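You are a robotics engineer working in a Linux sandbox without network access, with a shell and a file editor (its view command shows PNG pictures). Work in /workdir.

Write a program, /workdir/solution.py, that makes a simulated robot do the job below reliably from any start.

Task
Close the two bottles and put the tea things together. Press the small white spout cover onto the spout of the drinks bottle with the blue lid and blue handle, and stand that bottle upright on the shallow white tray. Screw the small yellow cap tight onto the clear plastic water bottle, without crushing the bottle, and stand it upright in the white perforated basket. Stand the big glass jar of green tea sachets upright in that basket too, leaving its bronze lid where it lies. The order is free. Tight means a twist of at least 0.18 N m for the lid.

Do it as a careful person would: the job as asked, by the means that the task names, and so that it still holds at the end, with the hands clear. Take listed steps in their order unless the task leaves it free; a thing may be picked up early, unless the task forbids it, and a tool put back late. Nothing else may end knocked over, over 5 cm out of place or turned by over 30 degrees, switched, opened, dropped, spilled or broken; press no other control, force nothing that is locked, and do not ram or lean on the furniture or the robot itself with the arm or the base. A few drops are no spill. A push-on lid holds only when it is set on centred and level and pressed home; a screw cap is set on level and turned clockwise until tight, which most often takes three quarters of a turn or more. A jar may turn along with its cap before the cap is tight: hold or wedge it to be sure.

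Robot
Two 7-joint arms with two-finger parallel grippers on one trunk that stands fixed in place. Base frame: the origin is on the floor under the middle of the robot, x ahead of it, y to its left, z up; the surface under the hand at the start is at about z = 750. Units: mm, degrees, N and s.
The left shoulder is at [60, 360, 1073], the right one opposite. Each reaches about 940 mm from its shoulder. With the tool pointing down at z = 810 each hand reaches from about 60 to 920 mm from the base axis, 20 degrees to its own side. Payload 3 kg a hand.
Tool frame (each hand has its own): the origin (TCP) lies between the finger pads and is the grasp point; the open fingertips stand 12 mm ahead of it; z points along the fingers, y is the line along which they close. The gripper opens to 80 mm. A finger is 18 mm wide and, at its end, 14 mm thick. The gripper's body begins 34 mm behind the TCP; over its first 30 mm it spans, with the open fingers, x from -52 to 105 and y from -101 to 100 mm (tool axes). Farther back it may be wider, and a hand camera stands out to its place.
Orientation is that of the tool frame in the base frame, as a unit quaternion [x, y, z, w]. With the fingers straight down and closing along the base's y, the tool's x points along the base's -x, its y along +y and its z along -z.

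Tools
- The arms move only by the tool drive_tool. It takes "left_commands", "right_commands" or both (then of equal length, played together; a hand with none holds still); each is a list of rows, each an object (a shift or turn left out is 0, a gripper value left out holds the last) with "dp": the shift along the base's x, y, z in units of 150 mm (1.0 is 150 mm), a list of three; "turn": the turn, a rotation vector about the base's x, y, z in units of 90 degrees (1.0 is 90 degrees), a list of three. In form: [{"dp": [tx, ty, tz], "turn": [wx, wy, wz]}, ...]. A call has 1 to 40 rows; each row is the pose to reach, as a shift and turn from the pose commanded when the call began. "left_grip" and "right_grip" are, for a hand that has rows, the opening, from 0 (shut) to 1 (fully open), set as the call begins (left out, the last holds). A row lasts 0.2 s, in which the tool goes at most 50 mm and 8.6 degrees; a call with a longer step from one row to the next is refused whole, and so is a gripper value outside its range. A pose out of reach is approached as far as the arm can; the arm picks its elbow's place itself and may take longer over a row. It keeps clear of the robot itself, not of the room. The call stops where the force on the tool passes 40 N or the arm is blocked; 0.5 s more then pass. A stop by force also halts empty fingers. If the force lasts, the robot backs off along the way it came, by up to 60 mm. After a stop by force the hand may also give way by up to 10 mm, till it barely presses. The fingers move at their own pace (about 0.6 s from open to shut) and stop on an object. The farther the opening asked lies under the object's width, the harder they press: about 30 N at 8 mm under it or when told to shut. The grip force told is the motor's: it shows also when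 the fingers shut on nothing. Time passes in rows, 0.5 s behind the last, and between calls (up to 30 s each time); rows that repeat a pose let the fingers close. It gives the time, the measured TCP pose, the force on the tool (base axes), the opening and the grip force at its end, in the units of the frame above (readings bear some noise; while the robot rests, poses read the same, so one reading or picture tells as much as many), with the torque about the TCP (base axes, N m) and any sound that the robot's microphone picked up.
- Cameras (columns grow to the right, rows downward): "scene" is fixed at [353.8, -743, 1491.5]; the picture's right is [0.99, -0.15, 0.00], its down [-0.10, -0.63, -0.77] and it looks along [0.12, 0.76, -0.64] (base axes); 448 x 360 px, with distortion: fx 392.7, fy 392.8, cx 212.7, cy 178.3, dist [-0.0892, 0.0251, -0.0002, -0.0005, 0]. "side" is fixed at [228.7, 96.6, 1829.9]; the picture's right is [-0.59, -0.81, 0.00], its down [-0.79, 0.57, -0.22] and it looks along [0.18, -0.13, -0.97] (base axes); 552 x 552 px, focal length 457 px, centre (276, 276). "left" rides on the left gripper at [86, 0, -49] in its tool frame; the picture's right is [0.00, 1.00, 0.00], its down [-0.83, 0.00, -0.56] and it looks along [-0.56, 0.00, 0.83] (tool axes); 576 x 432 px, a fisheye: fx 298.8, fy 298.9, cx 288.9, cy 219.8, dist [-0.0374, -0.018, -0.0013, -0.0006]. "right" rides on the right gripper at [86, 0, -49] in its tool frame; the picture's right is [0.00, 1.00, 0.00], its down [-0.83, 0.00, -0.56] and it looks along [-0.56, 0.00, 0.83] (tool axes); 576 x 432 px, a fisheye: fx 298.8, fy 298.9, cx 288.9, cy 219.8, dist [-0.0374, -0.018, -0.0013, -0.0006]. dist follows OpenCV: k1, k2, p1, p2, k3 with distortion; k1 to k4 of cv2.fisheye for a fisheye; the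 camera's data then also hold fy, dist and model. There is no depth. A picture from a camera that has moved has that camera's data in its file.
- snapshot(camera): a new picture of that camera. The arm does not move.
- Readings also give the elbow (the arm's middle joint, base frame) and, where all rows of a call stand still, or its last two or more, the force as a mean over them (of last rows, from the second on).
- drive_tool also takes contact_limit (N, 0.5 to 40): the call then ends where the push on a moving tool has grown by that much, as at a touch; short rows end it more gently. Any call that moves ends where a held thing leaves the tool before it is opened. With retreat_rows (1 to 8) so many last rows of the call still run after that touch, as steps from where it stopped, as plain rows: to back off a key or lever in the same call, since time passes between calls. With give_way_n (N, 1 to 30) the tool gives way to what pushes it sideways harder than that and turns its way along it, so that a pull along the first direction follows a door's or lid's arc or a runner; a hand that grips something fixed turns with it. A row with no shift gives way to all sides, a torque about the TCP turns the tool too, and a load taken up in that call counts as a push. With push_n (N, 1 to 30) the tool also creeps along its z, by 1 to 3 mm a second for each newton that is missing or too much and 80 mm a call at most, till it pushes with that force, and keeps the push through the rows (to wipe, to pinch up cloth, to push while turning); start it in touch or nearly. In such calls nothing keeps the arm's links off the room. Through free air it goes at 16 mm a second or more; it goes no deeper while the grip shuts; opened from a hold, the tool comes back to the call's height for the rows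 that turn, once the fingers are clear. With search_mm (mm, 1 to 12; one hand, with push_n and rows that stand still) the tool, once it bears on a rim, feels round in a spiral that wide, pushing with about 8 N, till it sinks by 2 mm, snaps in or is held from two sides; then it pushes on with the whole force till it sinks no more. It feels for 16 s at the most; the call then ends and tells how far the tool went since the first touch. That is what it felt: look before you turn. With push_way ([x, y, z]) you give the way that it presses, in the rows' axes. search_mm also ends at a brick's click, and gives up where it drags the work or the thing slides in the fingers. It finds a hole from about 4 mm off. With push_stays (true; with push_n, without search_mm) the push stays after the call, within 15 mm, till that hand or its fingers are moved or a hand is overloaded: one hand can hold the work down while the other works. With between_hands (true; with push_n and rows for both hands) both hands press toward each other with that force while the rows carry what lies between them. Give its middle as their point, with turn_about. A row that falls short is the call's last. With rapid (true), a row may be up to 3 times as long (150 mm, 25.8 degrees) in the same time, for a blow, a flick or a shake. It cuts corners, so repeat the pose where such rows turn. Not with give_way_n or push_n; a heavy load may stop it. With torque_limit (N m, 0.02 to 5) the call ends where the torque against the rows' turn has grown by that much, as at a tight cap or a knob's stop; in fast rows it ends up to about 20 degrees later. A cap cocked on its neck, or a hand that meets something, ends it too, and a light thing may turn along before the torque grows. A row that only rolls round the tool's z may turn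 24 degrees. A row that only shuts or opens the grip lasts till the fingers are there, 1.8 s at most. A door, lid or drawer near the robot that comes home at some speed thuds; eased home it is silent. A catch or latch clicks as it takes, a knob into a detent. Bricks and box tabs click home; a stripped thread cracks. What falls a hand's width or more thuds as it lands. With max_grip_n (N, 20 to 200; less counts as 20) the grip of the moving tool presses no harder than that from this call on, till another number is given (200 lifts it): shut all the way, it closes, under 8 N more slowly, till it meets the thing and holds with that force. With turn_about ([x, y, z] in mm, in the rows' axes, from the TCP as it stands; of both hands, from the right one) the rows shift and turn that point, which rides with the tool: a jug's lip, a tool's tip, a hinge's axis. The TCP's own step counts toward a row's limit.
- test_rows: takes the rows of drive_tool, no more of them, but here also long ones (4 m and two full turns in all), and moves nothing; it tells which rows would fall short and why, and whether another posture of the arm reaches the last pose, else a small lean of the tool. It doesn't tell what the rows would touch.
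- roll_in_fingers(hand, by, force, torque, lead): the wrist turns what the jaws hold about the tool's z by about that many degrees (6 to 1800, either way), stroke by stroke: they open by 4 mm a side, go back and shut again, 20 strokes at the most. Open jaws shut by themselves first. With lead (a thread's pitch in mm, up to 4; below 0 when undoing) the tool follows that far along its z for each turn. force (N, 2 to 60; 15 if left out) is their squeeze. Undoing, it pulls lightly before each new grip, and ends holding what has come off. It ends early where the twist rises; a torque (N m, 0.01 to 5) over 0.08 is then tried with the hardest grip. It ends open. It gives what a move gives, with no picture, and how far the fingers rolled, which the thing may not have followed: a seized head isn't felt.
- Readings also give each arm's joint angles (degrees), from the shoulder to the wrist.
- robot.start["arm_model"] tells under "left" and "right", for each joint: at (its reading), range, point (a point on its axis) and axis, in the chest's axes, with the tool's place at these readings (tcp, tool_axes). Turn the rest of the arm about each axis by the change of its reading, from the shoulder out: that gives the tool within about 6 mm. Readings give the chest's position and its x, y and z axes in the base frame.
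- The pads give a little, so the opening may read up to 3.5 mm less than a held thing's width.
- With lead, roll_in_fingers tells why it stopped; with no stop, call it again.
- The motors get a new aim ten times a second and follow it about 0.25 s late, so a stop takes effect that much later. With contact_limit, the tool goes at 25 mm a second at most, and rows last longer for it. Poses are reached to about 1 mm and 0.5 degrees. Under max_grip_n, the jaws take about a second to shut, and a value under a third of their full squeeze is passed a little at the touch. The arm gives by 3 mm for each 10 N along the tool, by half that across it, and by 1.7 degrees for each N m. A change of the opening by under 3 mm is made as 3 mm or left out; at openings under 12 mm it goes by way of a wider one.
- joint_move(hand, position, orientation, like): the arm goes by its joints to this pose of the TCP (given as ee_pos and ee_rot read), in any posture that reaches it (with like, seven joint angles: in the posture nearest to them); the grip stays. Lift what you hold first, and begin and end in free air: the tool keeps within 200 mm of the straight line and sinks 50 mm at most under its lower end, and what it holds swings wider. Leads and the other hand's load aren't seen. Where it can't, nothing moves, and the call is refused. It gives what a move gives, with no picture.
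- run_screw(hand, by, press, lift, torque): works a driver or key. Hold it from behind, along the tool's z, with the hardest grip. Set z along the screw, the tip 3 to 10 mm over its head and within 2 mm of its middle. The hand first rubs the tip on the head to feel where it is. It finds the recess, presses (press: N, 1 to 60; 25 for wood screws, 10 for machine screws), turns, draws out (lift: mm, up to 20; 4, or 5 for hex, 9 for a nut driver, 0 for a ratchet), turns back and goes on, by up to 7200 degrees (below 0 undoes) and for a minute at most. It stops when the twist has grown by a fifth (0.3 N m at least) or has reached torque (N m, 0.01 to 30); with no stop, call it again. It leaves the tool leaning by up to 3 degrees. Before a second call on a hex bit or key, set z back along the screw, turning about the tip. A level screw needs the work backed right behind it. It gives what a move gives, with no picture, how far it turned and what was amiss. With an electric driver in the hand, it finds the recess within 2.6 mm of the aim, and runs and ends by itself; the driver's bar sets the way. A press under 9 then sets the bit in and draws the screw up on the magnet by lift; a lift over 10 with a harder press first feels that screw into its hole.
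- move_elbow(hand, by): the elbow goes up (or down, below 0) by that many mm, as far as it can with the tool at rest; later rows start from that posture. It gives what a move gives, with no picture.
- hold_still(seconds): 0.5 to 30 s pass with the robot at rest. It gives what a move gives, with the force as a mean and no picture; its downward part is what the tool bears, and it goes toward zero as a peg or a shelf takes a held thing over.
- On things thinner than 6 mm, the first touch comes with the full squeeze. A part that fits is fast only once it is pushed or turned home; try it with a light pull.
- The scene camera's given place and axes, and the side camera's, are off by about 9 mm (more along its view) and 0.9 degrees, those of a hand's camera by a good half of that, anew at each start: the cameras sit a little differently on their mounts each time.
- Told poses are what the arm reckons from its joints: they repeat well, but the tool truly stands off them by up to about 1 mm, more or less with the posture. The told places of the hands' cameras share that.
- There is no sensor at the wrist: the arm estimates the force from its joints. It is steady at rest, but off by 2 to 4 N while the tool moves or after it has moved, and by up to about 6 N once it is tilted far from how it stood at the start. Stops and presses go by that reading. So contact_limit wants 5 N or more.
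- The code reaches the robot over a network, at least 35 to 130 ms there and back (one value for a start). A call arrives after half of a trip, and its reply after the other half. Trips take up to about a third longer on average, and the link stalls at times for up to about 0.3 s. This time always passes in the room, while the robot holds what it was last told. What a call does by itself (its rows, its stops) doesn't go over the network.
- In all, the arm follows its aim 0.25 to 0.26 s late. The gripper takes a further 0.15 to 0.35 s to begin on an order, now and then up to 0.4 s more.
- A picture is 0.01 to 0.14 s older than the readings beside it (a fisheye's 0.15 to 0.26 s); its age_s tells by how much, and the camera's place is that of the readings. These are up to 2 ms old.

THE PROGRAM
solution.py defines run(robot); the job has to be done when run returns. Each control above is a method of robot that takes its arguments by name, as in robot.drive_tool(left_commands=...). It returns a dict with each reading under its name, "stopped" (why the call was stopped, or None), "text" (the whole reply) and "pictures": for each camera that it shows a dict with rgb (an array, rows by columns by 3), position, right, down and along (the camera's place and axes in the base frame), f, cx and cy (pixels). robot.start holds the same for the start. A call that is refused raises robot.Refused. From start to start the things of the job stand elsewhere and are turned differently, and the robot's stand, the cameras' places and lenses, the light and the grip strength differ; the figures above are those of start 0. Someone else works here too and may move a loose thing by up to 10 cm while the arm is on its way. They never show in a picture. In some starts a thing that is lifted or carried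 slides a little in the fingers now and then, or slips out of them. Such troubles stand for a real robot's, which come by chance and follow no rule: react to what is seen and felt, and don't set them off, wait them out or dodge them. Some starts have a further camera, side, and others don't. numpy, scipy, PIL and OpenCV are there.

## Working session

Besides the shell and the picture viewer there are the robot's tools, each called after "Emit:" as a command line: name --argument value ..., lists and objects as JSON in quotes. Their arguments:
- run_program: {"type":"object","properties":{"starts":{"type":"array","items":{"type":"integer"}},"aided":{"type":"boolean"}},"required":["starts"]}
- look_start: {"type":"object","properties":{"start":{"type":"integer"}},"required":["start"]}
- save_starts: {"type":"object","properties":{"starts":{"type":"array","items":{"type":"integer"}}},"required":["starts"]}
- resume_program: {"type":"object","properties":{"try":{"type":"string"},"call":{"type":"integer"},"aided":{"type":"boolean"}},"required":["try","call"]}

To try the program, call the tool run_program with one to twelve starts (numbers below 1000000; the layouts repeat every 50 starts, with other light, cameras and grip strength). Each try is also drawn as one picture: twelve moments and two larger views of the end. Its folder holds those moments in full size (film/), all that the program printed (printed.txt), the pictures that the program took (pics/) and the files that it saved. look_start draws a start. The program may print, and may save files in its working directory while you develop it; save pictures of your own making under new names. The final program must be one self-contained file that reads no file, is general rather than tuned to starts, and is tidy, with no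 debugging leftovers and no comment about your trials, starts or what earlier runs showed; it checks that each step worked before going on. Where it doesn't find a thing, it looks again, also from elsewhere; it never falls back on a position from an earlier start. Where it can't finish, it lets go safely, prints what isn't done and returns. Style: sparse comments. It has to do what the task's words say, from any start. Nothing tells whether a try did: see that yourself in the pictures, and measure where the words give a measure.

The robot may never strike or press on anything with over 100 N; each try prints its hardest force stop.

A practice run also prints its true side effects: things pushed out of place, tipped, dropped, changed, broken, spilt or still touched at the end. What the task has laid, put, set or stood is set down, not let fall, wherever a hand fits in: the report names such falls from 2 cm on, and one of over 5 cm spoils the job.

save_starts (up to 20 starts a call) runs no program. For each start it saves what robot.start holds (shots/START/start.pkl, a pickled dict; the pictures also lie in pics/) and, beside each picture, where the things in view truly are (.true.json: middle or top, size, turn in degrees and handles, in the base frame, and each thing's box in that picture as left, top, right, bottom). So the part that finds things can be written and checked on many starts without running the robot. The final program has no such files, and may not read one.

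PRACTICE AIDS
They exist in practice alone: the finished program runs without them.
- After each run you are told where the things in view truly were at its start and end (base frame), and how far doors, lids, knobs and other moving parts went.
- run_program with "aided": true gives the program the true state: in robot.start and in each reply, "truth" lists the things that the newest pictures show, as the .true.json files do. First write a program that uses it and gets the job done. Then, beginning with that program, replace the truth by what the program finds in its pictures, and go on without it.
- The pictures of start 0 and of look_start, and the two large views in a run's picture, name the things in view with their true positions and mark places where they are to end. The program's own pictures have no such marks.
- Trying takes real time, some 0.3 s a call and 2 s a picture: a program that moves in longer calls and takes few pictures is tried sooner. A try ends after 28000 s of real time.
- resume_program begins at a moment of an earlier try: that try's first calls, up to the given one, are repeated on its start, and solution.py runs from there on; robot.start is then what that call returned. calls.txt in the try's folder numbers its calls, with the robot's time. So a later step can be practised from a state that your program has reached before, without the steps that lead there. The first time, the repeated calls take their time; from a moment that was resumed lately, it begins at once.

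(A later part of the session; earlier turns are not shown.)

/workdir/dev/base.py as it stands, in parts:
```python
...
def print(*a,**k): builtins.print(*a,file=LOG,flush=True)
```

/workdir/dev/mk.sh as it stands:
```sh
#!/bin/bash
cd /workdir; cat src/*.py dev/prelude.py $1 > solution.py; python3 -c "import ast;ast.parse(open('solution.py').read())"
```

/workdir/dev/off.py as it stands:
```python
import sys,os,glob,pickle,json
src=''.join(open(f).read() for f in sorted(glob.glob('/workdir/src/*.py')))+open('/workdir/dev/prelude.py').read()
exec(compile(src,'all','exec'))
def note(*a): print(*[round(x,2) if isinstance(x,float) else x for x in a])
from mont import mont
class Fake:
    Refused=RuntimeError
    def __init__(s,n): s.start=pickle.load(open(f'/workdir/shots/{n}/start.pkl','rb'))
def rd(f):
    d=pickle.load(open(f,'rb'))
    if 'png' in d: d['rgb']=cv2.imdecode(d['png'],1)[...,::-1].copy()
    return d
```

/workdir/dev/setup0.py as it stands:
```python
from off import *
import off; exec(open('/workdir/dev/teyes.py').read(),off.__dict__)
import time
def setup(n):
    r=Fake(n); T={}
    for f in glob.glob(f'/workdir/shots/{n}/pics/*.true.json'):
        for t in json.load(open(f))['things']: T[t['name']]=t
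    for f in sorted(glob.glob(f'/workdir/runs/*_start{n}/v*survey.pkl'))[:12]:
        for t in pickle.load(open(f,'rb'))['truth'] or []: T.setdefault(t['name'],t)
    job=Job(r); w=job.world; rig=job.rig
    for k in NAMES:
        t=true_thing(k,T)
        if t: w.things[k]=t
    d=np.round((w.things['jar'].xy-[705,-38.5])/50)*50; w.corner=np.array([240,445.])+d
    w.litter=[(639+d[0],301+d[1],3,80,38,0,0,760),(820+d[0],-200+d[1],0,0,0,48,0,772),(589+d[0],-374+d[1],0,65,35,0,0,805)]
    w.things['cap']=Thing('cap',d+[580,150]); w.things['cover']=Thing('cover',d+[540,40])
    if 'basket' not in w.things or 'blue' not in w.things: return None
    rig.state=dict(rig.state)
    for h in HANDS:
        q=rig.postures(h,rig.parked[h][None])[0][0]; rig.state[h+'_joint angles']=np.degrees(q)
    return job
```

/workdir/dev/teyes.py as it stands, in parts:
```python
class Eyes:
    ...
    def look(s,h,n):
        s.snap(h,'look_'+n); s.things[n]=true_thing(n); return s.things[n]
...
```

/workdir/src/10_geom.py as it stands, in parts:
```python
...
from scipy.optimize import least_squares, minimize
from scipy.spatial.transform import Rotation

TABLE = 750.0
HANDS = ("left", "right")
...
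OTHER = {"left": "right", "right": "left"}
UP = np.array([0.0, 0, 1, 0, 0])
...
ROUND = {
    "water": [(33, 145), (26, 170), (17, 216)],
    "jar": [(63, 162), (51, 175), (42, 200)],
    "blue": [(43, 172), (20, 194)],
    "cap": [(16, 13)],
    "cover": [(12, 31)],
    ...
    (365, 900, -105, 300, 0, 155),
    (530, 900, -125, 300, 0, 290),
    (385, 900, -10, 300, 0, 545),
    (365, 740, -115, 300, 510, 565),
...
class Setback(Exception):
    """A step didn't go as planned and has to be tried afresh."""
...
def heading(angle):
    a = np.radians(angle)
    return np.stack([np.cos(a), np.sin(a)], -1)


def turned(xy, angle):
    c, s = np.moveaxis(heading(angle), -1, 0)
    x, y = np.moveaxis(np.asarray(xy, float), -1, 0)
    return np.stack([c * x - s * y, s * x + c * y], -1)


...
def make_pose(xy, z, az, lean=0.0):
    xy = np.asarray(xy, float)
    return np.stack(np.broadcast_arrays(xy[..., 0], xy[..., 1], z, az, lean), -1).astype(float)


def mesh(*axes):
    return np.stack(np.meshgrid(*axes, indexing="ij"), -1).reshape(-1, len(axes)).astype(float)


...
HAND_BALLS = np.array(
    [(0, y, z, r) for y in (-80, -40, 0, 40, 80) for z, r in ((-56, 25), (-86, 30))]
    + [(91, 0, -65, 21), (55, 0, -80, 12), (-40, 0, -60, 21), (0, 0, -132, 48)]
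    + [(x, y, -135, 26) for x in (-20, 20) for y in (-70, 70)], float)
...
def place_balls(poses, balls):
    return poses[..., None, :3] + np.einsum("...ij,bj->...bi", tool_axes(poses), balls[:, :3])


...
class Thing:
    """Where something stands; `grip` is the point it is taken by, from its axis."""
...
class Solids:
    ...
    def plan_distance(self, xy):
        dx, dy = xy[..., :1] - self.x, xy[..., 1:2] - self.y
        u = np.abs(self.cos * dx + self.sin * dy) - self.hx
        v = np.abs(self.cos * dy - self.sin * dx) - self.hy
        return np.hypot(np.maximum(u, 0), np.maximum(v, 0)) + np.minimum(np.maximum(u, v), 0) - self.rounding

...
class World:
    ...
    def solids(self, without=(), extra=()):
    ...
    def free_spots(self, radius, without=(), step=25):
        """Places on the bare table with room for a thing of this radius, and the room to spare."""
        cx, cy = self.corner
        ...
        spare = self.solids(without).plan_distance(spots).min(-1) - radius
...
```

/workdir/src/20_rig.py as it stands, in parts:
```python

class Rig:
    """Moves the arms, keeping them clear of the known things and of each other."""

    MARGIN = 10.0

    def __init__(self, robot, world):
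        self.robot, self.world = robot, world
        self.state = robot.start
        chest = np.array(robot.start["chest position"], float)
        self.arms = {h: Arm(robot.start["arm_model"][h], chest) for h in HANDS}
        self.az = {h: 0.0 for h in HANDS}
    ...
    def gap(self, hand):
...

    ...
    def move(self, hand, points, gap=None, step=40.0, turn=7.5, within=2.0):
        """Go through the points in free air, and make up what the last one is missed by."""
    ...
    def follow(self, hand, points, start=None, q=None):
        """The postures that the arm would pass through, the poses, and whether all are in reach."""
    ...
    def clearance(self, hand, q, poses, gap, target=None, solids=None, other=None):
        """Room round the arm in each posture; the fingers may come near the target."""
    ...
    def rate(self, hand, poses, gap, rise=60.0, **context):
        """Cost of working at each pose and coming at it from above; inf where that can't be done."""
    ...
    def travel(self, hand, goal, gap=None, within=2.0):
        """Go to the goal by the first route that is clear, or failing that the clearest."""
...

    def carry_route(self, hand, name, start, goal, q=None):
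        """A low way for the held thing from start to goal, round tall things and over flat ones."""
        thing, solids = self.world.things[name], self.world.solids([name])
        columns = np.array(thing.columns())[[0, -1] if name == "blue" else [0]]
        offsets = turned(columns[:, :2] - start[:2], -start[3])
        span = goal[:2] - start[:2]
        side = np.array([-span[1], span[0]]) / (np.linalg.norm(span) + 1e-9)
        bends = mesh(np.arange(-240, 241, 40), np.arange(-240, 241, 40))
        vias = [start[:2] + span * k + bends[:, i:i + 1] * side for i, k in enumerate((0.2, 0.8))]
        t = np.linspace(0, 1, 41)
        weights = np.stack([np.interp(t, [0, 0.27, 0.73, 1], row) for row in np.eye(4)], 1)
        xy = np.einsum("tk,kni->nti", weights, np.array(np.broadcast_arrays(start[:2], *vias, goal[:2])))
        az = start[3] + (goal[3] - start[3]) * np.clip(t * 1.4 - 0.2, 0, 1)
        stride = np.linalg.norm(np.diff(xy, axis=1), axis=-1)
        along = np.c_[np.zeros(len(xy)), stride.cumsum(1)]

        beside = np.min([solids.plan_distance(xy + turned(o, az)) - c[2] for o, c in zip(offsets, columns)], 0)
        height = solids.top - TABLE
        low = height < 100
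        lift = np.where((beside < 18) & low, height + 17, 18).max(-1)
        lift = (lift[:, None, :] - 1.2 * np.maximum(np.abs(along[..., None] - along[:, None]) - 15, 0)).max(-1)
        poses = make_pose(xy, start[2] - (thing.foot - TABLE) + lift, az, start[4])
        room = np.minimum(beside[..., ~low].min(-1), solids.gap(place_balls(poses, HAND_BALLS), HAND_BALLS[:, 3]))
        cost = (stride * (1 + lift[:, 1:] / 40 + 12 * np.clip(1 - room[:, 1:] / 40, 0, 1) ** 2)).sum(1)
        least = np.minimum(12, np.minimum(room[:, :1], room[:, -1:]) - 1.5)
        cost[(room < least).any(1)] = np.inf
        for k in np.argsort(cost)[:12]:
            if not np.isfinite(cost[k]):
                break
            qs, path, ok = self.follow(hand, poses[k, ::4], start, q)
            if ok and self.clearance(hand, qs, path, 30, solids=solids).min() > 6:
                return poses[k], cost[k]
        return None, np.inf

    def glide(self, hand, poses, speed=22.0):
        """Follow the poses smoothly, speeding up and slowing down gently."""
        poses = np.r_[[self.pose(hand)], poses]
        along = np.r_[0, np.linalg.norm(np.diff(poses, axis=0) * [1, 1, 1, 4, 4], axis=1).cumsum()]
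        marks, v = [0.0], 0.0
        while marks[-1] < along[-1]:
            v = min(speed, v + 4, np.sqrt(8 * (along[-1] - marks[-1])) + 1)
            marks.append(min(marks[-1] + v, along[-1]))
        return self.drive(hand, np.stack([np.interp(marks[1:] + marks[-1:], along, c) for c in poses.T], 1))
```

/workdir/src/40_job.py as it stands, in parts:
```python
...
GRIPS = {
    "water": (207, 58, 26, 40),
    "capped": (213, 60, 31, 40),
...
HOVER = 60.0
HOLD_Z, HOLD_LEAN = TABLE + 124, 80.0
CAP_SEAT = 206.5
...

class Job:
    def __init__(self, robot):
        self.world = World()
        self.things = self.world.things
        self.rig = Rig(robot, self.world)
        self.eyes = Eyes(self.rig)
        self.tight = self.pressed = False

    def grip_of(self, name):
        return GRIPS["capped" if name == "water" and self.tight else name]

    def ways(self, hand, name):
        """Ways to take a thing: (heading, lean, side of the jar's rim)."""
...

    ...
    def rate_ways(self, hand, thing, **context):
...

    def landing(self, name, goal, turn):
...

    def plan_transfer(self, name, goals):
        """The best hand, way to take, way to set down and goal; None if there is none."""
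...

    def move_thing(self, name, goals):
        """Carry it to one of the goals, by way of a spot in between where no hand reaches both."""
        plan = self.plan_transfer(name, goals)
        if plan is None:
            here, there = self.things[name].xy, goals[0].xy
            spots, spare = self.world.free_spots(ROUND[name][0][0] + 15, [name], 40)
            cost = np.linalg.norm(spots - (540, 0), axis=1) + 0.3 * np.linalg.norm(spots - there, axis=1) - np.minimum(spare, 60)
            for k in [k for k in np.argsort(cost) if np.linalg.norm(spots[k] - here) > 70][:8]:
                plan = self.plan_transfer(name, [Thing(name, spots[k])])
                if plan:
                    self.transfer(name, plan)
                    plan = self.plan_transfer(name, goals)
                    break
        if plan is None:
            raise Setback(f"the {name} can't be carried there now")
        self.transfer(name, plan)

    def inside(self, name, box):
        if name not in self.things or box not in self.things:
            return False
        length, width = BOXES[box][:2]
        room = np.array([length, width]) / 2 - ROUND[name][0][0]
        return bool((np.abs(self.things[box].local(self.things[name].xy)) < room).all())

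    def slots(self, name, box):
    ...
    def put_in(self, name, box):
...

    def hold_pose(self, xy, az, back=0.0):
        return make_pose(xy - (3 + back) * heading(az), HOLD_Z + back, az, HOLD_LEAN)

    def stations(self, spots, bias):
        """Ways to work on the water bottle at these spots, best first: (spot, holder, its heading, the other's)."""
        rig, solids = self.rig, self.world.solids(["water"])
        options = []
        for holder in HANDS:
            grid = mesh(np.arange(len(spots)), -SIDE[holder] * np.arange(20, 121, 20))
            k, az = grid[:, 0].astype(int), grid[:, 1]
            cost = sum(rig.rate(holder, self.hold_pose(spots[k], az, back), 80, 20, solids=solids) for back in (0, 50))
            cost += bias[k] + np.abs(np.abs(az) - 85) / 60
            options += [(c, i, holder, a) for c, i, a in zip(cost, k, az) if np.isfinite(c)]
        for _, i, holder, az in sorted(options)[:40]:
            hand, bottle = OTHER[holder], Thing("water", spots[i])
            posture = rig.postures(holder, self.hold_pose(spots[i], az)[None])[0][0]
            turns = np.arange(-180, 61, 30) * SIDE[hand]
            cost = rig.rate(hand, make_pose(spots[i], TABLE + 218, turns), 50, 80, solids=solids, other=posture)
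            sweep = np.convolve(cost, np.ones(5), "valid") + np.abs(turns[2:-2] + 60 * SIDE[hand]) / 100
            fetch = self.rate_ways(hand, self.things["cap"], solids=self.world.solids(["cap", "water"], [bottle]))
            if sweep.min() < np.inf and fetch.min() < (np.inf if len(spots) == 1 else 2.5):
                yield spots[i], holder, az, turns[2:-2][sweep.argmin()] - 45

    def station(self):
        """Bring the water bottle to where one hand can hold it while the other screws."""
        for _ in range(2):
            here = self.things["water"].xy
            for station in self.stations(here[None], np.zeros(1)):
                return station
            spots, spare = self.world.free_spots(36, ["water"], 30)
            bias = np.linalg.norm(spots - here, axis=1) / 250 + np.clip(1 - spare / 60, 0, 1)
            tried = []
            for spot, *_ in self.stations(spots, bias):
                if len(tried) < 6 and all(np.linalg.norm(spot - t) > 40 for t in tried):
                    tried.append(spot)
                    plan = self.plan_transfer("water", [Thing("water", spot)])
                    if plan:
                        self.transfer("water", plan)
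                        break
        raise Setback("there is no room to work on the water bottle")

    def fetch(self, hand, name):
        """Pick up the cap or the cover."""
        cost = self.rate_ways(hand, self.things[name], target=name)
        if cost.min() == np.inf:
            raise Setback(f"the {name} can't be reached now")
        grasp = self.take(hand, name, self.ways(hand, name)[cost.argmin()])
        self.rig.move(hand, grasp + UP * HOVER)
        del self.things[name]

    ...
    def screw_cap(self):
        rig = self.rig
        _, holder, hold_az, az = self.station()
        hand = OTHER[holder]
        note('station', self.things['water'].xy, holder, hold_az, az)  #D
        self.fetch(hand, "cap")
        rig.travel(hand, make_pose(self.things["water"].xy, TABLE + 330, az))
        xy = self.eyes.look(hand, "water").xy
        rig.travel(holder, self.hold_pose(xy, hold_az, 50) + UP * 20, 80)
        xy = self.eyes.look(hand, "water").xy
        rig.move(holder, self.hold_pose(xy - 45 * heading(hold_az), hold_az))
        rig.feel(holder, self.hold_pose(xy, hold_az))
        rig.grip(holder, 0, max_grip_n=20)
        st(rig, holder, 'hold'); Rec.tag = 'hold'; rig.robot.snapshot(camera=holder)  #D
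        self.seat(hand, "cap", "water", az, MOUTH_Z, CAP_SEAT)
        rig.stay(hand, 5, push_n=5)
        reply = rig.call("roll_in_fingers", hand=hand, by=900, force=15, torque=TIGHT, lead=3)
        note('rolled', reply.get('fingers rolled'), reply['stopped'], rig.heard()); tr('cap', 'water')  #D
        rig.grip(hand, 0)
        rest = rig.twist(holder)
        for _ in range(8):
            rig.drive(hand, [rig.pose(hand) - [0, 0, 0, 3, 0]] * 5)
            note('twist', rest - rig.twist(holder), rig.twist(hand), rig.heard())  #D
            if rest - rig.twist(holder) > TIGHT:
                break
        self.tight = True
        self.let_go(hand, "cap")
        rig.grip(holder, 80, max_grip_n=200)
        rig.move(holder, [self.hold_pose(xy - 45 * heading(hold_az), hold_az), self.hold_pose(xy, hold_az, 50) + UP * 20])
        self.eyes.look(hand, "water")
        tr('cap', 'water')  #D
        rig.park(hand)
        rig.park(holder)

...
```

```bash
cd /workdir; python3 - <<'E'
s=open('src/40_job.py').read()
s=s.replace("""        for holder in HANDS:
            grid = mesh(""","""        bias = bias + 4 * np.clip(1 - (np.linalg.norm(spots - self.things["cap"].xy, axis=1) - 140) / 50, 0, 2)
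        for holder in HANDS:
            if self.rate_ways(OTHER[holder], self.things["cap"], solids=self.world.solids(["cap", "water"])).min() == np.inf:
                continue
            grid = mesh(""")
s=s.replace("in sorted(options)[:40]:","in sorted(options)[:120]:")
s=s.replace("""                        self.transfer("water", plan)
                        break
""","""                        self.transfer("water", plan)
                        break
""")
open('src/40_job.py','w').write(s)
E
cd dev; cat > plan0.py <<'E'
from setup0 import *
for n in map(int,sys.argv[1:]):
    job=setup(n)
    if not job: print(n,'skip'); continue
    w=job.world; rig=job.rig
    def transfer(name,plan):
        h,a,b,g=plan; print(f'{name}:{h[0]}{a[0]:.0f}/{a[1]:.0f}>{g.xy.round().astype(int)}',end=' '); w.things[name]=job.landing(name,g,b[0]-a[0])
    job.transfer=transfer
    t=time.time(); print(n,end=' ')
    for f in(job.station,lambda:(w.things.pop('cap'),setattr(job,'tight',True),job.put_in('jar','basket')),lambda:job.put_in('water','basket'),lambda:job.put_in('blue','tray')):
        try:
            o=f()
            if f==job.station: print('st',o[1][0],int(o[2]),int(o[3]),end=' ')
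        except Setback as e: print('FAIL',e,end=' ')
    print('%.0fs'%(time.time()-t))
E
export OMP_NUM_THREADS=1; (python3 plan0.py $(seq 0 14) > /tmp/a.txt &  python3 plan0.py $(seq 15 29) > /tmp/b.txt; wait); cat /tmp/a.txt /tmp/b.txt
```

```text
0 water:r60/20>[446 315] st l -80 45 jar:r30/0>[ 414 -107] water:l-30/0>[578 -45] water:l-30/0>[ 442 -218] blue:r30/0>[326 175] 9s
1 water:l-30/30>[ 376 -345] st r 100 -135 jar:r30/0>[392 -75] water:l-30/0>[ 380 -189] blue:r30/0>[470 287] 6s
2 water:l-30/30>[446  15] st l -80 45 jar:r30/0>[ 433 -147] water:l-30/0>[ 320 -131] blue:r30/0>[319 288] 6s
3 water:l-30/0>[526 365] st r 100 -135 jar:l-45/0>[ 533 -115] water:l-30/0>[ 419 -125] blue:r30/0>[400 336] 5s
4 water:l15/30>[456  55] st l -80 75 jar:r60/0>[ 483 -121] water:l-30/0>[ 496 -234] blue:r30/0>[532 232] 4s
5 water:l75/10>[426  35] st l -80 75 jar:l-30/0>[ 323 -109] water:l-45/0>[ 290 -218] blue:r30/0>[330 293] 4s
6 water:l-30/0>[576 -95] st l -80 45 jar:r60/0>[508  25] jar:r60/0>[ 457 -376] water:l-30/0>[518 -15] FAIL the water can't be carried there now blue:r30/10>[570 253] 12s
7 water:l-30/20>[556 -75] st l -80 45 jar:l15/0>[ 384 -349] water:r30/0>[ 394 -463] blue:r30/0>[378 292] 8s
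8 water:l-30/0>[456 165] st r 80 -135 jar:r90/0>[ 589 -169] water:l-30/0>[ 475 -179] blue:r30/10>[462 331] 5s
9 water:l-15/40>[546 265] st r 80 -105 jar:r60/0>[ 560 -205] water:l-30/0>[718 -55] water:r30/0>[ 560 -319] blue:r30/0>[506  52] 9s
10 water:l30/40>[546 345] st r 100 -135 jar:r90/0>[ 436 -153] water:r75/30>[ 449 -266] blue:r30/0>[466 161] 6s
11 water:l-30/0>[446 315] st l -80 45 jar:l-30/0>[ 417 -178] water:l-30/0>[ 318 -123] blue:r30/0>[460 141] 5s
12 water:l-135/-40>[486 245] st r 80 -105 jar:l-45/10>[ 430 -177] water:r30/0>[ 452 -289] blue:l-45/30>[533 404] 6s
13 water:l-30/0>[596 335] st r 100 -135 jar:l-45/20>[587 -79] water:l-30/0>[473 -87] blue:l-45/30>[512 145] 5s
14 water:l-30/30>[536  45] st r 80 -135 jar:r0/20>[ 483 -294] water:l-30/0>[528 -45] FAIL the water can't be carried there now blue:r30/0>[549 251] 8s
15 water:l-15/20>[506 125] st r 80 -135 jar:r30/30>[ 516 -204] water:r30/0>[ 528 -318] blue:l-30/0>[507 318] 7s
16 water:l-30/10>[526 295] st r 100 -135 jar:r30/0>[ 410 -102] water:l-30/0>[ 402 -216] blue:r30/0>[418 217] 5s
17 FAIL there is no room to work on the water bottle jar:l-45/20>[ 610 -105] FAIL the water can't be carried there now blue:r30/10>[488 304] 9s
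18 water:r30/30>[ 506 -105] st l -80 45 jar:l-30/0>[ 345 -261] water:l-75/10>[ 367 -373] blue:r30/0>[357 145] 5s
19 water:l-135/-10>[396 295] st l -100 45 jar:l-30/0>[ 375 -180] water:l-30/-10>[ 264 -154] blue:r30/0>[392 119] 5s
20 water:l-30/20>[496 -35] st l -80 45 jar:r30/0>[ 410 -192] water:r30/-10>[ 397 -305] blue:r30/0>[486 181] 6s
21 water:l-30/20>[546 285] st r 100 -135 jar:r90/0>[ 477 -185] water:l-30/0>[558  -5] water:r30/0>[ 451 -296] blue:r30/0>[443  70] 8s
22 water:l60/0>[446  15] st l -80 45 jar:l-30/0>[ 420 -156] water:l-30/0>[ 314 -115] blue:r30/0>[415 281] 5s
23 water:l-30/10>[516  -5] st l -80 45 jar:r-15/0>[ 460 -325] water:l-30/0>[518 -95] water:r75/0>[ 466 -439] blue:r30/0>[549 235] 9s
24 water:l-30/-10>[396 335] st r 100 -105 jar:l-30/0>[ 375 -135] water:l-30/-10>[ 265 -105] blue:r30/0>[294 149] 6s
25 FAIL there is no room to work on the water bottle jar:r90/0>[ 451 -111] water:l-30/0>[ 469 -223] blue:r30/0>[533 234] 5s
26 water:l60/10>[396 -35] st l -80 45 jar:l-30/0>[ 432 -202] water:l-30/0>[ 320 -184] blue:r30/0>[378 234] 4s
27 water:l-30/0>[496  15] st l -80 45 jar:r30/0>[ 410 -176] water:r45/0>[ 440 -286] blue:r30/0>[437 241] 4s
28 water:l-30/0>[566 255] st r 80 -135 jar:r0/20>[ 496 -309] water:l-30/0>[608 -85] water:r-15/0>[ 522 -420] blue:r30/0>[525  26] 6s
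29 water:l-30/-10>[396 335] st r 100 -105 jar:l-30/0>[ 325 -100] water:l-30/-10>[ 280 -205] blue:r30/0>[335 142] 5s
```

```bash
cd /workdir/dev; cat > t2.py <<'E'
from setup0 import *
for n in(17,25):
    job=setup(n); w=job.world; rig=job.rig
    print(n,{k:t.xy for k,t in w.things.items()},w.corner)
    for h in HANDS:
        c=job.rate_ways(h,w.things['water'],target='water'); W=job.ways(h,'water'); print(h,np.isfinite(c).sum(),[(W[i,:2],c[i].round(1)) for i in np.argsort(c)[:4]])
        c=job.rate_ways(h,w.things['cap'],solids=w.solids(['cap','water'])); print('  cap',np.sort(c)[:3])
    spots, spare = w.free_spots(36, ["water"], 30)
    here=w.things['water'].xy
    bias = np.linalg.norm(spots - here, axis=1) / 250 + np.clip(1 - spare / 60, 0, 1)
    print([ (s[0],s[1][0],s[2]) for s,_ in zip(job.stations(spots,bias),range(6))])
for n,j,wa in((6,(457,-376),(518,-15)),(14,(483,-294),(528,-45))):
    job=setup(n); w=job.world; rig=job.rig; job.tight=True; w.things.pop('cap'); w.things['jar'].xy=np.array(j,float); w.things['water'].xy=np.array(wa,float)
    g=job.slots('water','basket')[0]; print(n,g.xy,w.corner,w.things['blue'].xy)
    for h in HANDS:
        W=job.ways(h,'water')
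        for c in (job.rate_ways(h,w.things['water'],target='water'),job.rate_ways(h,g,solids=w.solids(['water']))):
            print(h,np.isfinite(c).sum(),[(W[i,:2],c[i].round(1)) for i in np.argsort(c)[:4]])
E
python3 t2.py
```

```text
17 {'water': array([966., 300.]), 'jar': array([855.,  11.]), 'blue': array([ 782.4, -216.5]), 'basket': array([ 610., -150.]), 'tray': array([488., 304.]), 'cap': array([730., 200.]), 'cover': array([690.,  90.])} [390. 495.]
left 0 [(array([-210.,  -40.]), np.float64(inf)), (array([-210.,  -30.]), np.float64(inf)), (array([-210.,  -20.]), np.float64(inf)), (array([-210.,  -10.]), np.float64(inf))]
  cap [0.1 0.2 0.2]
right 0 [(array([210., -40.]), np.float64(inf)), (array([210., -30.]), np.float64(inf)), (array([210., -20.]), np.float64(inf)), (array([210., -10.]), np.float64(inf))]
  cap [inf inf inf]
[(array([476.,  95.]), 'r', np.float64(80.0)), (array([476., 125.]), 'r', np.float64(80.0)), (array([476.,  65.]), 'r', np.float64(80.0)), (array([506., 155.]), 'r', np.float64(80.0)), (array([476.,  35.]), 'r', np.float64(80.0)), (array([536., 155.]), 'r', np.float64(120.0))]
25 {'water': array([800., 195.]), 'jar': array([805., -38.]), 'blue': array([ 759. , -186.8]), 'basket': array([ 458., -155.]), 'tray': array([533., 234.]), 'cap': array([680., 150.]), 'cover': array([640.,  40.])} [340. 445.]
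left 102 [(array([-30.,   0.]), np.float64(0.1)), (array([-45.,   0.]), np.float64(0.2)), (array([-15.,   0.]), np.float64(0.2)), (array([0., 0.]), np.float64(0.3))]
  cap [0.2 0.2 0.2]
right 0 [(array([210., -40.]), np.float64(inf)), (array([210., -30.]), np.float64(inf)), (array([210., -20.]), np.float64(inf)), (array([210., -10.]), np.float64(inf))]
  cap [inf inf inf]
[]
6 [ 479.2 -487.7] [340. 395.] [ 671.4 -281.5]
left 171 [(array([-30.,   0.]), np.float64(0.0)), (array([-45.,   0.]), np.float64(0.1)), (array([-15.,   0.]), np.float64(0.1)), (array([-60.,   0.]), np.float64(0.2))]
left 0 [(array([-210.,  -40.]), np.float64(inf)), (array([-210.,  -30.]), np.float64(inf)), (array([-210.,  -20.]), np.float64(inf)), (array([-210.,  -10.]), np.float64(inf))]
right 170 [(array([30.,  0.]), np.float64(0.0)), (array([45.,  0.]), np.float64(0.1)), (array([15.,  0.]), np.float64(0.1)), (array([60.,  0.]), np.float64(0.2))]
right 153 [(array([45.,  0.]), np.float64(0.1)), (array([30.,  0.]), np.float64(0.1)), (array([60.,  0.]), np.float64(0.2)), (array([75.,  0.]), np.float64(0.2))]
14 [ 477.4 -407.9] [390. 445.] [ 786.1 -215.5]
left 170 [(array([-30.,   0.]), np.float64(0.0)), (array([-45.,   0.]), np.float64(0.1)), (array([-15.,   0.]), np.float64(0.1)), (array([-60.,   0.]), np.float64(0.2))]
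left 9 [(array([-45.,  30.]), np.float64(1.7)), (array([-30.,  40.]), np.float64(1.9)), (array([-45.,  40.]), np.float64(2.1)), (array([-210.,  -40.]), np.float64(2.7))]
right 172 [(array([30.,  0.]), np.float64(0.0)), (array([45.,  0.]), np.float64(0.1)), (array([15.,  0.]), np.float64(0.1)), (array([60.,  0.]), np.float64(0.2))]
right 168 [(array([30.,  0.]), np.float64(0.0)), (array([45.,  0.]), np.float64(0.1)), (array([60.,  0.]), np.float64(0.2)), (array([15.,  0.]), np.float64(0.2))]
```

```bash
cd /workdir; python3 - <<'E'
import re
s=open('src/20_rig.py').read()
a=s.index("    def carry_route("); b=s.index("    def glide(")
s=s[:a]+'''    def carry_route(self, hand, name, start, goal, q=None):
        """A low way for the held thing, round tall things and over flat ones, and its cost."""
        thing, solids = self.world.things[name], self.world.solids([name])
        columns = np.array(thing.columns())[[0, -1] if name == "blue" else [0]]
        offsets = turned(columns[:, :2] - start[:2], -start[3])
        height = solids.top - TABLE
        low = height < 100

        def assess(xy):
            gone, left = (np.linalg.norm(xy - p[:2], axis=1) for p in (start, goal))
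            az = start[3] + (goal[3] - start[3]) * np.clip(1.4 * gone / (gone + left + 1e-9) - 0.2, 0, 1)
            beside = np.min([solids.plan_distance(xy + turned(o, az)) - c[2] for o, c in zip(offsets, columns)], 0)
            lift = np.where((beside < 18) & low, height + 19, 19).max(1)
            poses = make_pose(xy, start[2] - (thing.foot - TABLE), az, start[4])
            balls = place_balls(poses + UP * lift[:, None], HAND_BALLS)
            return poses, lift, np.minimum(beside[:, ~low].min(1), solids.gap(balls, HAND_BALLS[:, 3]))

        ends = np.array([start[:2], goal[:2]])
        least = min(12, assess(ends)[2].min() - 2)
        poses, lift, room = assess(CELLS)
        wrist = poses[:, :2] - 250 * np.sin(np.radians(start[4])) * heading(poses[:, 3])
        reach = np.linalg.norm(wrist - self.arms[hand].points[0, :2], axis=1)
        off_table = np.maximum(self.world.corner[0] + 60 - CELLS[:, 0], 0)
        toll = 1 + lift / 40 + 12 * np.clip(1 - room / 40, 0, 1) ** 2 + 500 * (room < least)
        toll += (np.maximum(np.abs(reach - 490) - 240, 0) + off_table) / 5
        xy, cost = cheapest_path(toll, *ends)
        poses, lift, room = assess(xy)
        along = np.r_[0, np.linalg.norm(np.diff(xy, axis=0), axis=1).cumsum()]
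        poses[:, 2] += (lift - 1.5 * np.maximum(np.abs(along[:, None] - along) - 12, 0)).max(1)
        qs, path, ok = self.follow(hand, np.r_[poses[:-1:3], poses[-1:]], start, q)
        if ok and room.min() > least - 1 and self.clearance(hand, qs, path, 30, solids=solids).min() > 6:
            return poses, cost
        return None, np.inf

'''+s[b:]
s=s.replace('''

class Rig:''','''

CELL = 12.0
CELLS = mesh(np.arange(170, 1070, CELL), np.arange(-620, 560, CELL))
LINKS = cKDTree(CELLS).query_pairs(2.3 * CELL, output_type="ndarray").T


def cheapest_path(toll, start, goal):
    """A smooth line over the cells from start to goal for the least toll."""
    a, b = LINKS
    weights = np.linalg.norm(CELLS[a] - CELLS[b], axis=1) * (toll[a] + toll[b]) / 2
    first, last = (np.linalg.norm(CELLS - p, axis=1).argmin() for p in (start, goal))
    graph = csr_matrix((weights, (a, b)), (len(CELLS),) * 2)
    cost, toward = dijkstra(graph, directed=False, indices=last, return_predecessors=True)
    cells = [first]
    while cells[-1] != last:
        cells.append(toward[cells[-1]])
    xy = np.r_[[start], CELLS[cells[1:-1]].reshape(-1, 2), [goal]]
    xy = np.stack([np.interp(np.arange(0, len(xy) - 0.9, 0.5), np.arange(len(xy)), c) for c in xy.T], 1)
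    for _ in range(8):
        xy[1:-1] = (xy[:-2] + 2 * xy[1:-1] + xy[2:]) / 4
    return xy, cost[first]


class Rig:''')
open('src/20_rig.py','w').write(s)
s=open('src/10_geom.py').read()
s=s.replace("from scipy.spatial.transform import Rotation\n","from scipy.sparse import csr_matrix\nfrom scipy.sparse.csgraph import dijkstra\nfrom scipy.spatial import cKDTree\nfrom scipy.spatial.transform import Rotation\n")
s=s.replace("    (530, 900, -125, 300, 0, 290),\n","    (530, 900, -102, 300, 0, 290),\n    (620, 900, -125, 300, 0, 290),\n")
open('src/10_geom.py','w').write(s)
s=open('src/40_job.py').read()
s=s.replace('"water": (207, 58, 26, 40),','"water": (207, 58, 28, 60),').replace('HOLD_Z, HOLD_LEAN = TABLE + 124, 80.0','HOLD_Z, HOLD_LEAN = TABLE + 132, 80.0')
s=s.replace("< 3.2","< 3.6")
a=s.index("    def move_thing("); b=s.index("    def inside(")
s=s[:a]+'''    def plan_relay(self, name, goals):
        """A transfer to a spot from which one of the goals can be reached."""
        thing = self.things[name]
        spots, spare = self.world.free_spots(ROUND[name][0][0] + 10, [name], 30)
        detour = np.linalg.norm(spots - thing.xy, axis=1) + np.linalg.norm(spots - goals[0].xy, axis=1)
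        cost = np.linalg.norm(spots - (560, 0), axis=1) + detour - 2 * np.minimum(spare, 60)
        for spot in spread(spots[np.argsort(cost)], 60, 10):
            plan = self.plan_transfer(name, [Thing(name, spot)])
            if plan:
                self.things[name] = self.landing(name, plan[3], plan[2][0] - plan[1][0])
                onward = self.plan_transfer(name, goals)
                self.things[name] = thing
                if onward:
                    return plan
        return None

    def move_thing(self, name, goals):
        """Carry it to one of the goals, by way of a spot in between where no hand reaches both."""
        for _ in range(2):
            plan = self.plan_transfer(name, goals) or self.plan_relay(name, goals)
            if plan is None:
                break
            self.transfer(name, plan)
            if plan[3] in goals:
                return
        raise Setback(f"the {name} can't be carried there now")

'''+s[b:]
a=s.index("    def station(self)"); b=s.index("    def fetch(")
s=s[:a]+'''    def station(self):
        """Bring the water bottle to where one hand can hold it while the other screws."""
        for _ in range(3):
            here = self.things["water"].xy
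            for station in self.stations(here[None], np.zeros(1)):
                return station
            spots, spare = self.world.free_spots(33, ["water"], 25)
            bias = np.linalg.norm(spots - here, axis=1) / 150 + np.clip(1 - spare / 60, 0, 1)
            spots = spread((station[0] for station in self.stations(spots, bias)), 45, 4)
            if not spots:
                break
            self.move_thing("water", [Thing("water", spot) for spot in spots])
        raise Setback("there is no room to work on the water bottle")

'''+s[b:]
s=s.replace('''    def hold_pose(self, xy, az, back=0.0):
        return make_pose(xy - (3 + back) * heading(az), HOLD_Z + back, az, HOLD_LEAN)
''','''    def hold_pose(self, xy, az, back=0.0, rise=0.0):
        return make_pose(xy - (3 + back) * heading(az), HOLD_Z + rise, az, HOLD_LEAN)
''')
s=s.replace('''            cost = sum(rig.rate(holder, self.hold_pose(spots[k], az, back), 80, 20, solids=solids) for back in (0, 50))
''','''            cost = sum(rig.rate(holder, self.hold_pose(spots[k], az, back, rise), 80, 20, solids=solids)
                       for back, rise in ((0, 0), (20, 0), (65, 65))) * 0.7
''')
s=s.replace('''        rig.travel(holder, self.hold_pose(xy, hold_az, 50) + UP * 20, 80)
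        xy = self.eyes.look(hand, "water").xy
        rig.move(holder, self.hold_pose(xy - 45 * heading(hold_az), hold_az))
''','''        rig.travel(holder, self.hold_pose(xy, hold_az, 65, 65), 80)
        xy = self.eyes.look(hand, "water").xy
        rig.move(holder, self.hold_pose(xy, hold_az, 20), step=15)
''')
s=s.replace('''        rig.move(holder, [self.hold_pose(xy - 45 * heading(hold_az), hold_az), self.hold_pose(xy, hold_az, 50) + UP * 20])
''','''        rig.move(holder, [self.hold_pose(xy, hold_az, 20), self.hold_pose(xy, hold_az, 65, 65)], step=15)
''')
s=s.replace('''

class Job:''','''

def spread(spots, apart, most):
    """The first few spots that lie apart from one another."""
    kept = []
    for spot in spots:
        if all(np.linalg.norm(spot - other) > apart for other in kept):
            kept.append(spot)
            if len(kept) == most:
                break
    return kept


class Job:''')
open('src/40_job.py','w').write(s)
E
cd dev; export OMP_NUM_THREADS=1; (python3 plan0.py $(seq 0 14) > /tmp/a.txt &  python3 plan0.py $(seq 15 29) > /tmp/b.txt; wait); cat /tmp/a.txt /tmp/b.txt
```

```text
0 water:l-30/20>[473 320] st r 80 -135 jar:r30/0>[ 414 -107] water:l-30/0>[ 442 -218] blue:r30/0>[326 175] 12s
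1 water:l-15/30>[423  95] st l -80 45 jar:r30/0>[392 -75] water:l-30/0>[ 380 -189] blue:l-30/0>[470 287] 8s
2 water:l-30/30>[448  20] st l -80 45 jar:r30/0>[ 433 -147] water:l-30/0>[ 320 -131] blue:r30/0>[319 288] 9s
3 water:l-30/0>[523 370] st r 100 -135 jar:l-45/0>[ 533 -115] water:l-30/0>[ 419 -125] blue:r30/0>[400 336] 8s
4 water:l-15/30>[448  45] st l -80 45 jar:r60/0>[ 483 -121] water:r30/0>[ 496 -234] blue:r30/0>[532 232] 7s
5 water:l60/0>[448 370] st r 100 -135 jar:l-30/0>[ 323 -109] water:l-45/0>[ 290 -218] blue:r30/0>[330 293] 8s
6 water:l-30/0>[523  -5] st l -80 45 jar:r-15/0>[ 457 -376] water:r30/0>[ 479 -488] blue:r30/10>[570 253] 10s
7 water:l-30/20>[523 -30] st l -80 45 jar:l15/0>[ 384 -349] water:r30/0>[ 394 -463] blue:r30/0>[378 292] 12s
8 water:l-30/0>[473 145] st r 80 -135 jar:r90/0>[ 589 -169] water:l-30/0>[ 475 -179] blue:r30/10>[462 331] 8s
9 water:l-15/40>[573 270] st r 100 -135 jar:r60/0>[ 560 -205] water:r45/10>[ 560 -319] blue:r30/0>[506  52] 8s
10 water:l15/40>[573 320] st r 100 -135 jar:r90/0>[ 436 -153] water:l-30/0>[ 449 -266] blue:r30/0>[466 161] 8s
11 water:l-30/0>[448 295] st l -80 45 jar:r30/0>[ 417 -178] water:l-30/0>[ 318 -123] blue:r30/0>[460 141] 9s
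12 water:l30/40>[473 145] st r 80 -135 jar:l-45/10>[ 430 -177] water:r30/0>[ 452 -289] blue:l-45/30>[533 404] 7s
13 water:l-30/0>[573 345] st r 100 -135 jar:r30/30>[587 -79] water:l-30/0>[473 -87] blue:l-45/30>[512 145] 6s
14 water:l-30/30>[623  -5] st r 80 -135 jar:r0/20>[ 483 -294] water:r30/0>[ 477 -408] blue:r30/0>[549 251] 9s
15 water:l-15/20>[523 145] st r 80 -135 jar:r30/30>[ 516 -204] water:r30/0>[ 528 -318] blue:l-30/0>[507 318] 8s
16 water:l-30/10>[548 270] st r 100 -135 jar:r30/0>[ 410 -102] water:l-30/0>[ 402 -216] blue:r30/0>[418 217] 10s
17 water:l30/50>[623 320] st r 100 -135 jar:r30/30>[ 610 -105] water:l-30/10>[ 610 -219] blue:r30/10>[488 304] 8s
18 water:r30/30>[498 -80] st l -80 45 jar:l-30/0>[ 345 -261] water:r30/-20>[ 367 -373] blue:r30/0>[357 145] 11s
19 water:l-75/-10>[423 295] st l -80 45 jar:l-30/0>[ 375 -180] water:r0/-10>[ 264 -154] blue:r30/0>[392 119] 10s
20 water:l-30/20>[498 -30] st l -100 15 jar:r30/0>[ 410 -192] water:r30/-10>[ 397 -305] blue:r30/0>[486 181] 11s
21 water:l-30/20>[548 295] st r 100 -135 jar:r90/0>[ 477 -185] water:r60/10>[ 451 -296] blue:r30/0>[443  70] 7s
22 water:l60/0>[423  20] st l -100 45 jar:r30/0>[ 420 -156] water:l-30/0>[ 314 -115] blue:r30/0>[415 281] 9s
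23 water:l-30/10>[523  -5] st l -80 45 jar:r-15/0>[ 460 -325] water:r30/0>[ 466 -439] blue:r30/0>[549 235] 8s
24 water:l-30/0>[448 370] st r 100 -135 jar:l-30/0>[ 375 -135] water:l-30/0>[ 265 -105] blue:r30/0>[294 149] 9s
25 water:l-30/0>[573 345] st r 100 -135 jar:r90/0>[ 451 -111] water:l-30/0>[ 469 -223] blue:r30/0>[533 234] 7s
26 water:l45/10>[373 -30] st l -100 45 jar:l-30/0>[ 432 -202] water:l-30/0>[ 320 -184] blue:r30/0>[378 234] 12s
27 water:l-30/0>[548 320] st r 100 -135 jar:r30/0>[ 410 -176] water:r60/20>[ 440 -286] blue:r30/0>[437 241] 8s
28 water:r30/0>[473 220] st r 80 -135 jar:r0/20>[ 496 -309] water:r45/0>[ 522 -420] blue:r30/0>[525  26] 7s
29 water:l-30/0>[448 370] st r 100 -135 jar:l-30/0>[ 325 -100] water:l-45/0>[ 280 -205] blue:r30/0>[335 142] 9s
```

```bash
cd /workdir; dev/mk.sh dev/teyes.py
```

```text
(no output)
```

Emit:
run_program --starts '[0,17]' --aided true

```text
start 0: the program ran to its end; ended at 327 s after 145 calls; force stops 0; side effects: none; picture: runs/014_start0/film.png
truly, at the start (base frame, mm): blue bottle lid middle [664.0, -179.0, 920.0], turned -168.0 degrees; water bottle middle [823.0, -7.0, 856.0], turned -68.0 degrees; blue drinks bottle middle [645.0, -182.0, 831.0], turned -168.0 degrees; shallow white tray middle [326.0, 175.0, 761.0], turned 6.0 degrees; white basket top [425.0, -151.0, 753.0], turned -76.0 degrees; big glass jar middle [705.0, -38.0, 850.0], turned -90.0 degrees; green bag of rice crackers middle [746.0, -520.0, 1145.0], turned -88.0 degrees; controller thumb stick middle [638.0, -380.0, 802.0], turned to 0.0 degrees (shut 0.0, open 22.0); controller grip button middle [579.0, -368.0, 770.0], slid to -0.0 (shut 0.0, open 3.0); game controller middle [589.0, -374.0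, 773.0], turned -88.0 degrees; biscuit tub lid middle [817.0, 389.0, 1025.0], turned -90.0 degrees; white plastic basket middle [425.0, -151.0, 790.0], turned -76.0 degrees; tea sachet middle [673.0, -43.0, 822.0], turned -79.0 degrees; tea sachet middle [716.0, -67.0, 818.0], turned 31.0 degrees; big parcel middle [749.0, -595.0, 1015.0], turned -93.0 degrees; tea sachet middle [701.0, -44.0, 821.0], turned 79.0 degrees
truly, at the end (base frame, mm): blue bottle lid middle [324.0, 179.0, 924.0], turned -168.0 degrees; water bottle middle [441.0, -218.0, 859.0], turned -115.0 degrees; blue drinks bottle middle [304.0, 176.0, 835.0], turned -168.0 degrees; shallow white tray middle [326.0, 175.0, 761.0], turned 6.0 degrees; white basket top [425.0, -151.0, 753.0], turned -76.0 degrees; big glass jar middle [416.0, -113.0, 853.0], turned -90.0 degrees; lid middle [441.0, -218.0, 963.0], turned -74.0 degrees; white spout cover middle [321.0, 185.0, 939.0], turned -60.0 degrees
truly, parts that move: controller thumb stick turns from 0 (shut) to 22 (open) degrees: 0 at the start, 0 to 0 on the way, 0 at the end; controller grip button slides from 0 (shut) to 3 (open) mm: -0 at the start, -0 to -0 on the way, -0 at the end; controller menu button slides from 0 (shut) to 1 (open) mm: -0 at the start, -0 to -0 on the way, -0 at the end; controller power button slides from 0 (shut) to 1 (open) mm: -0 at the start, -0 to -0 on the way, -0 at the end; tall carton near short flap turns from 0 (shut) to 175 (open) degrees: -0 at the start, -0 to -0 on the way, -0 at the end; phone side key slides from 0 (shut) to 1 (open) mm: -0 at the start, -0 to -0 on the way, -0 at the end

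start 17: the program ran to its end; ended at 327 s after 142 calls; force stops 0; side effects: none; picture: runs/014_start17/film.png
truly, at the start (base frame, mm): blue bottle lid middle [783.0, -215.0, 920.0], turned 21.0 degrees; water bottle middle [966.0, 300.0, 856.0], turned -59.0 degrees; blue drinks bottle middle [802.0, -209.0, 831.0], turned 21.0 degrees; shallow white tray middle [488.0, 304.0, 761.0], turned 59.0 degrees; white basket top [610.0, -150.0, 753.0], turned -90.0 degrees; big glass jar middle [855.0, 11.0, 850.0], turned -90.0 degrees; white plastic basket middle [610.0, -150.0, 790.0], turned -90.0 degrees
truly, at the end (base frame, mm): blue bottle lid middle [489.0, 301.0, 924.0], turned 21.0 degrees; water bottle middle [606.0, -222.0, 859.0], turned -154.0 degrees; blue drinks bottle middle [508.0, 307.0, 835.0], turned 21.0 degrees; shallow white tray middle [488.0, 304.0, 761.0], turned 59.0 degrees; white basket top [610.0, -150.0, 753.0], turned -90.0 degrees; big glass jar middle [615.0, -107.0, 853.0], turned -87.0 degrees; white spout cover middle [493.0, 295.0, 939.0], turned -44.0 degrees
truly, parts that move: tall carton inner long flap turns from 0 (shut) to 175 (open) degrees: 168.3 at the start, 168.3 to 168.3 on the way, 168.3 at the end; controller thumb stick turns from 0 (shut) to 22 (open) degrees: 0 at the start, 0 to 0 on the way, 0 at the end; controller grip button slides from 0 (shut) to 3 (open) mm: -0 at the start, -0 to -0 on the way, -0 at the end; controller menu button slides from 0 (shut) to 1 (open) mm: -0 at the start, -0 to -0 on the way, -0 at the end; controller power button slides from 0 (shut) to 1 (open) mm: -0 at the start, -0 to -0 on the way, -0 at the end; phone side key slides from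 0 (shut) to 1 (open) mm: -0 at the start, -0 to -0 on the way, -0 at the end; tall carton near short flap turns from 0 (shut) to 175 (open) degrees: -0 at the start, -0 to -0 on the way, -0 at the end
```

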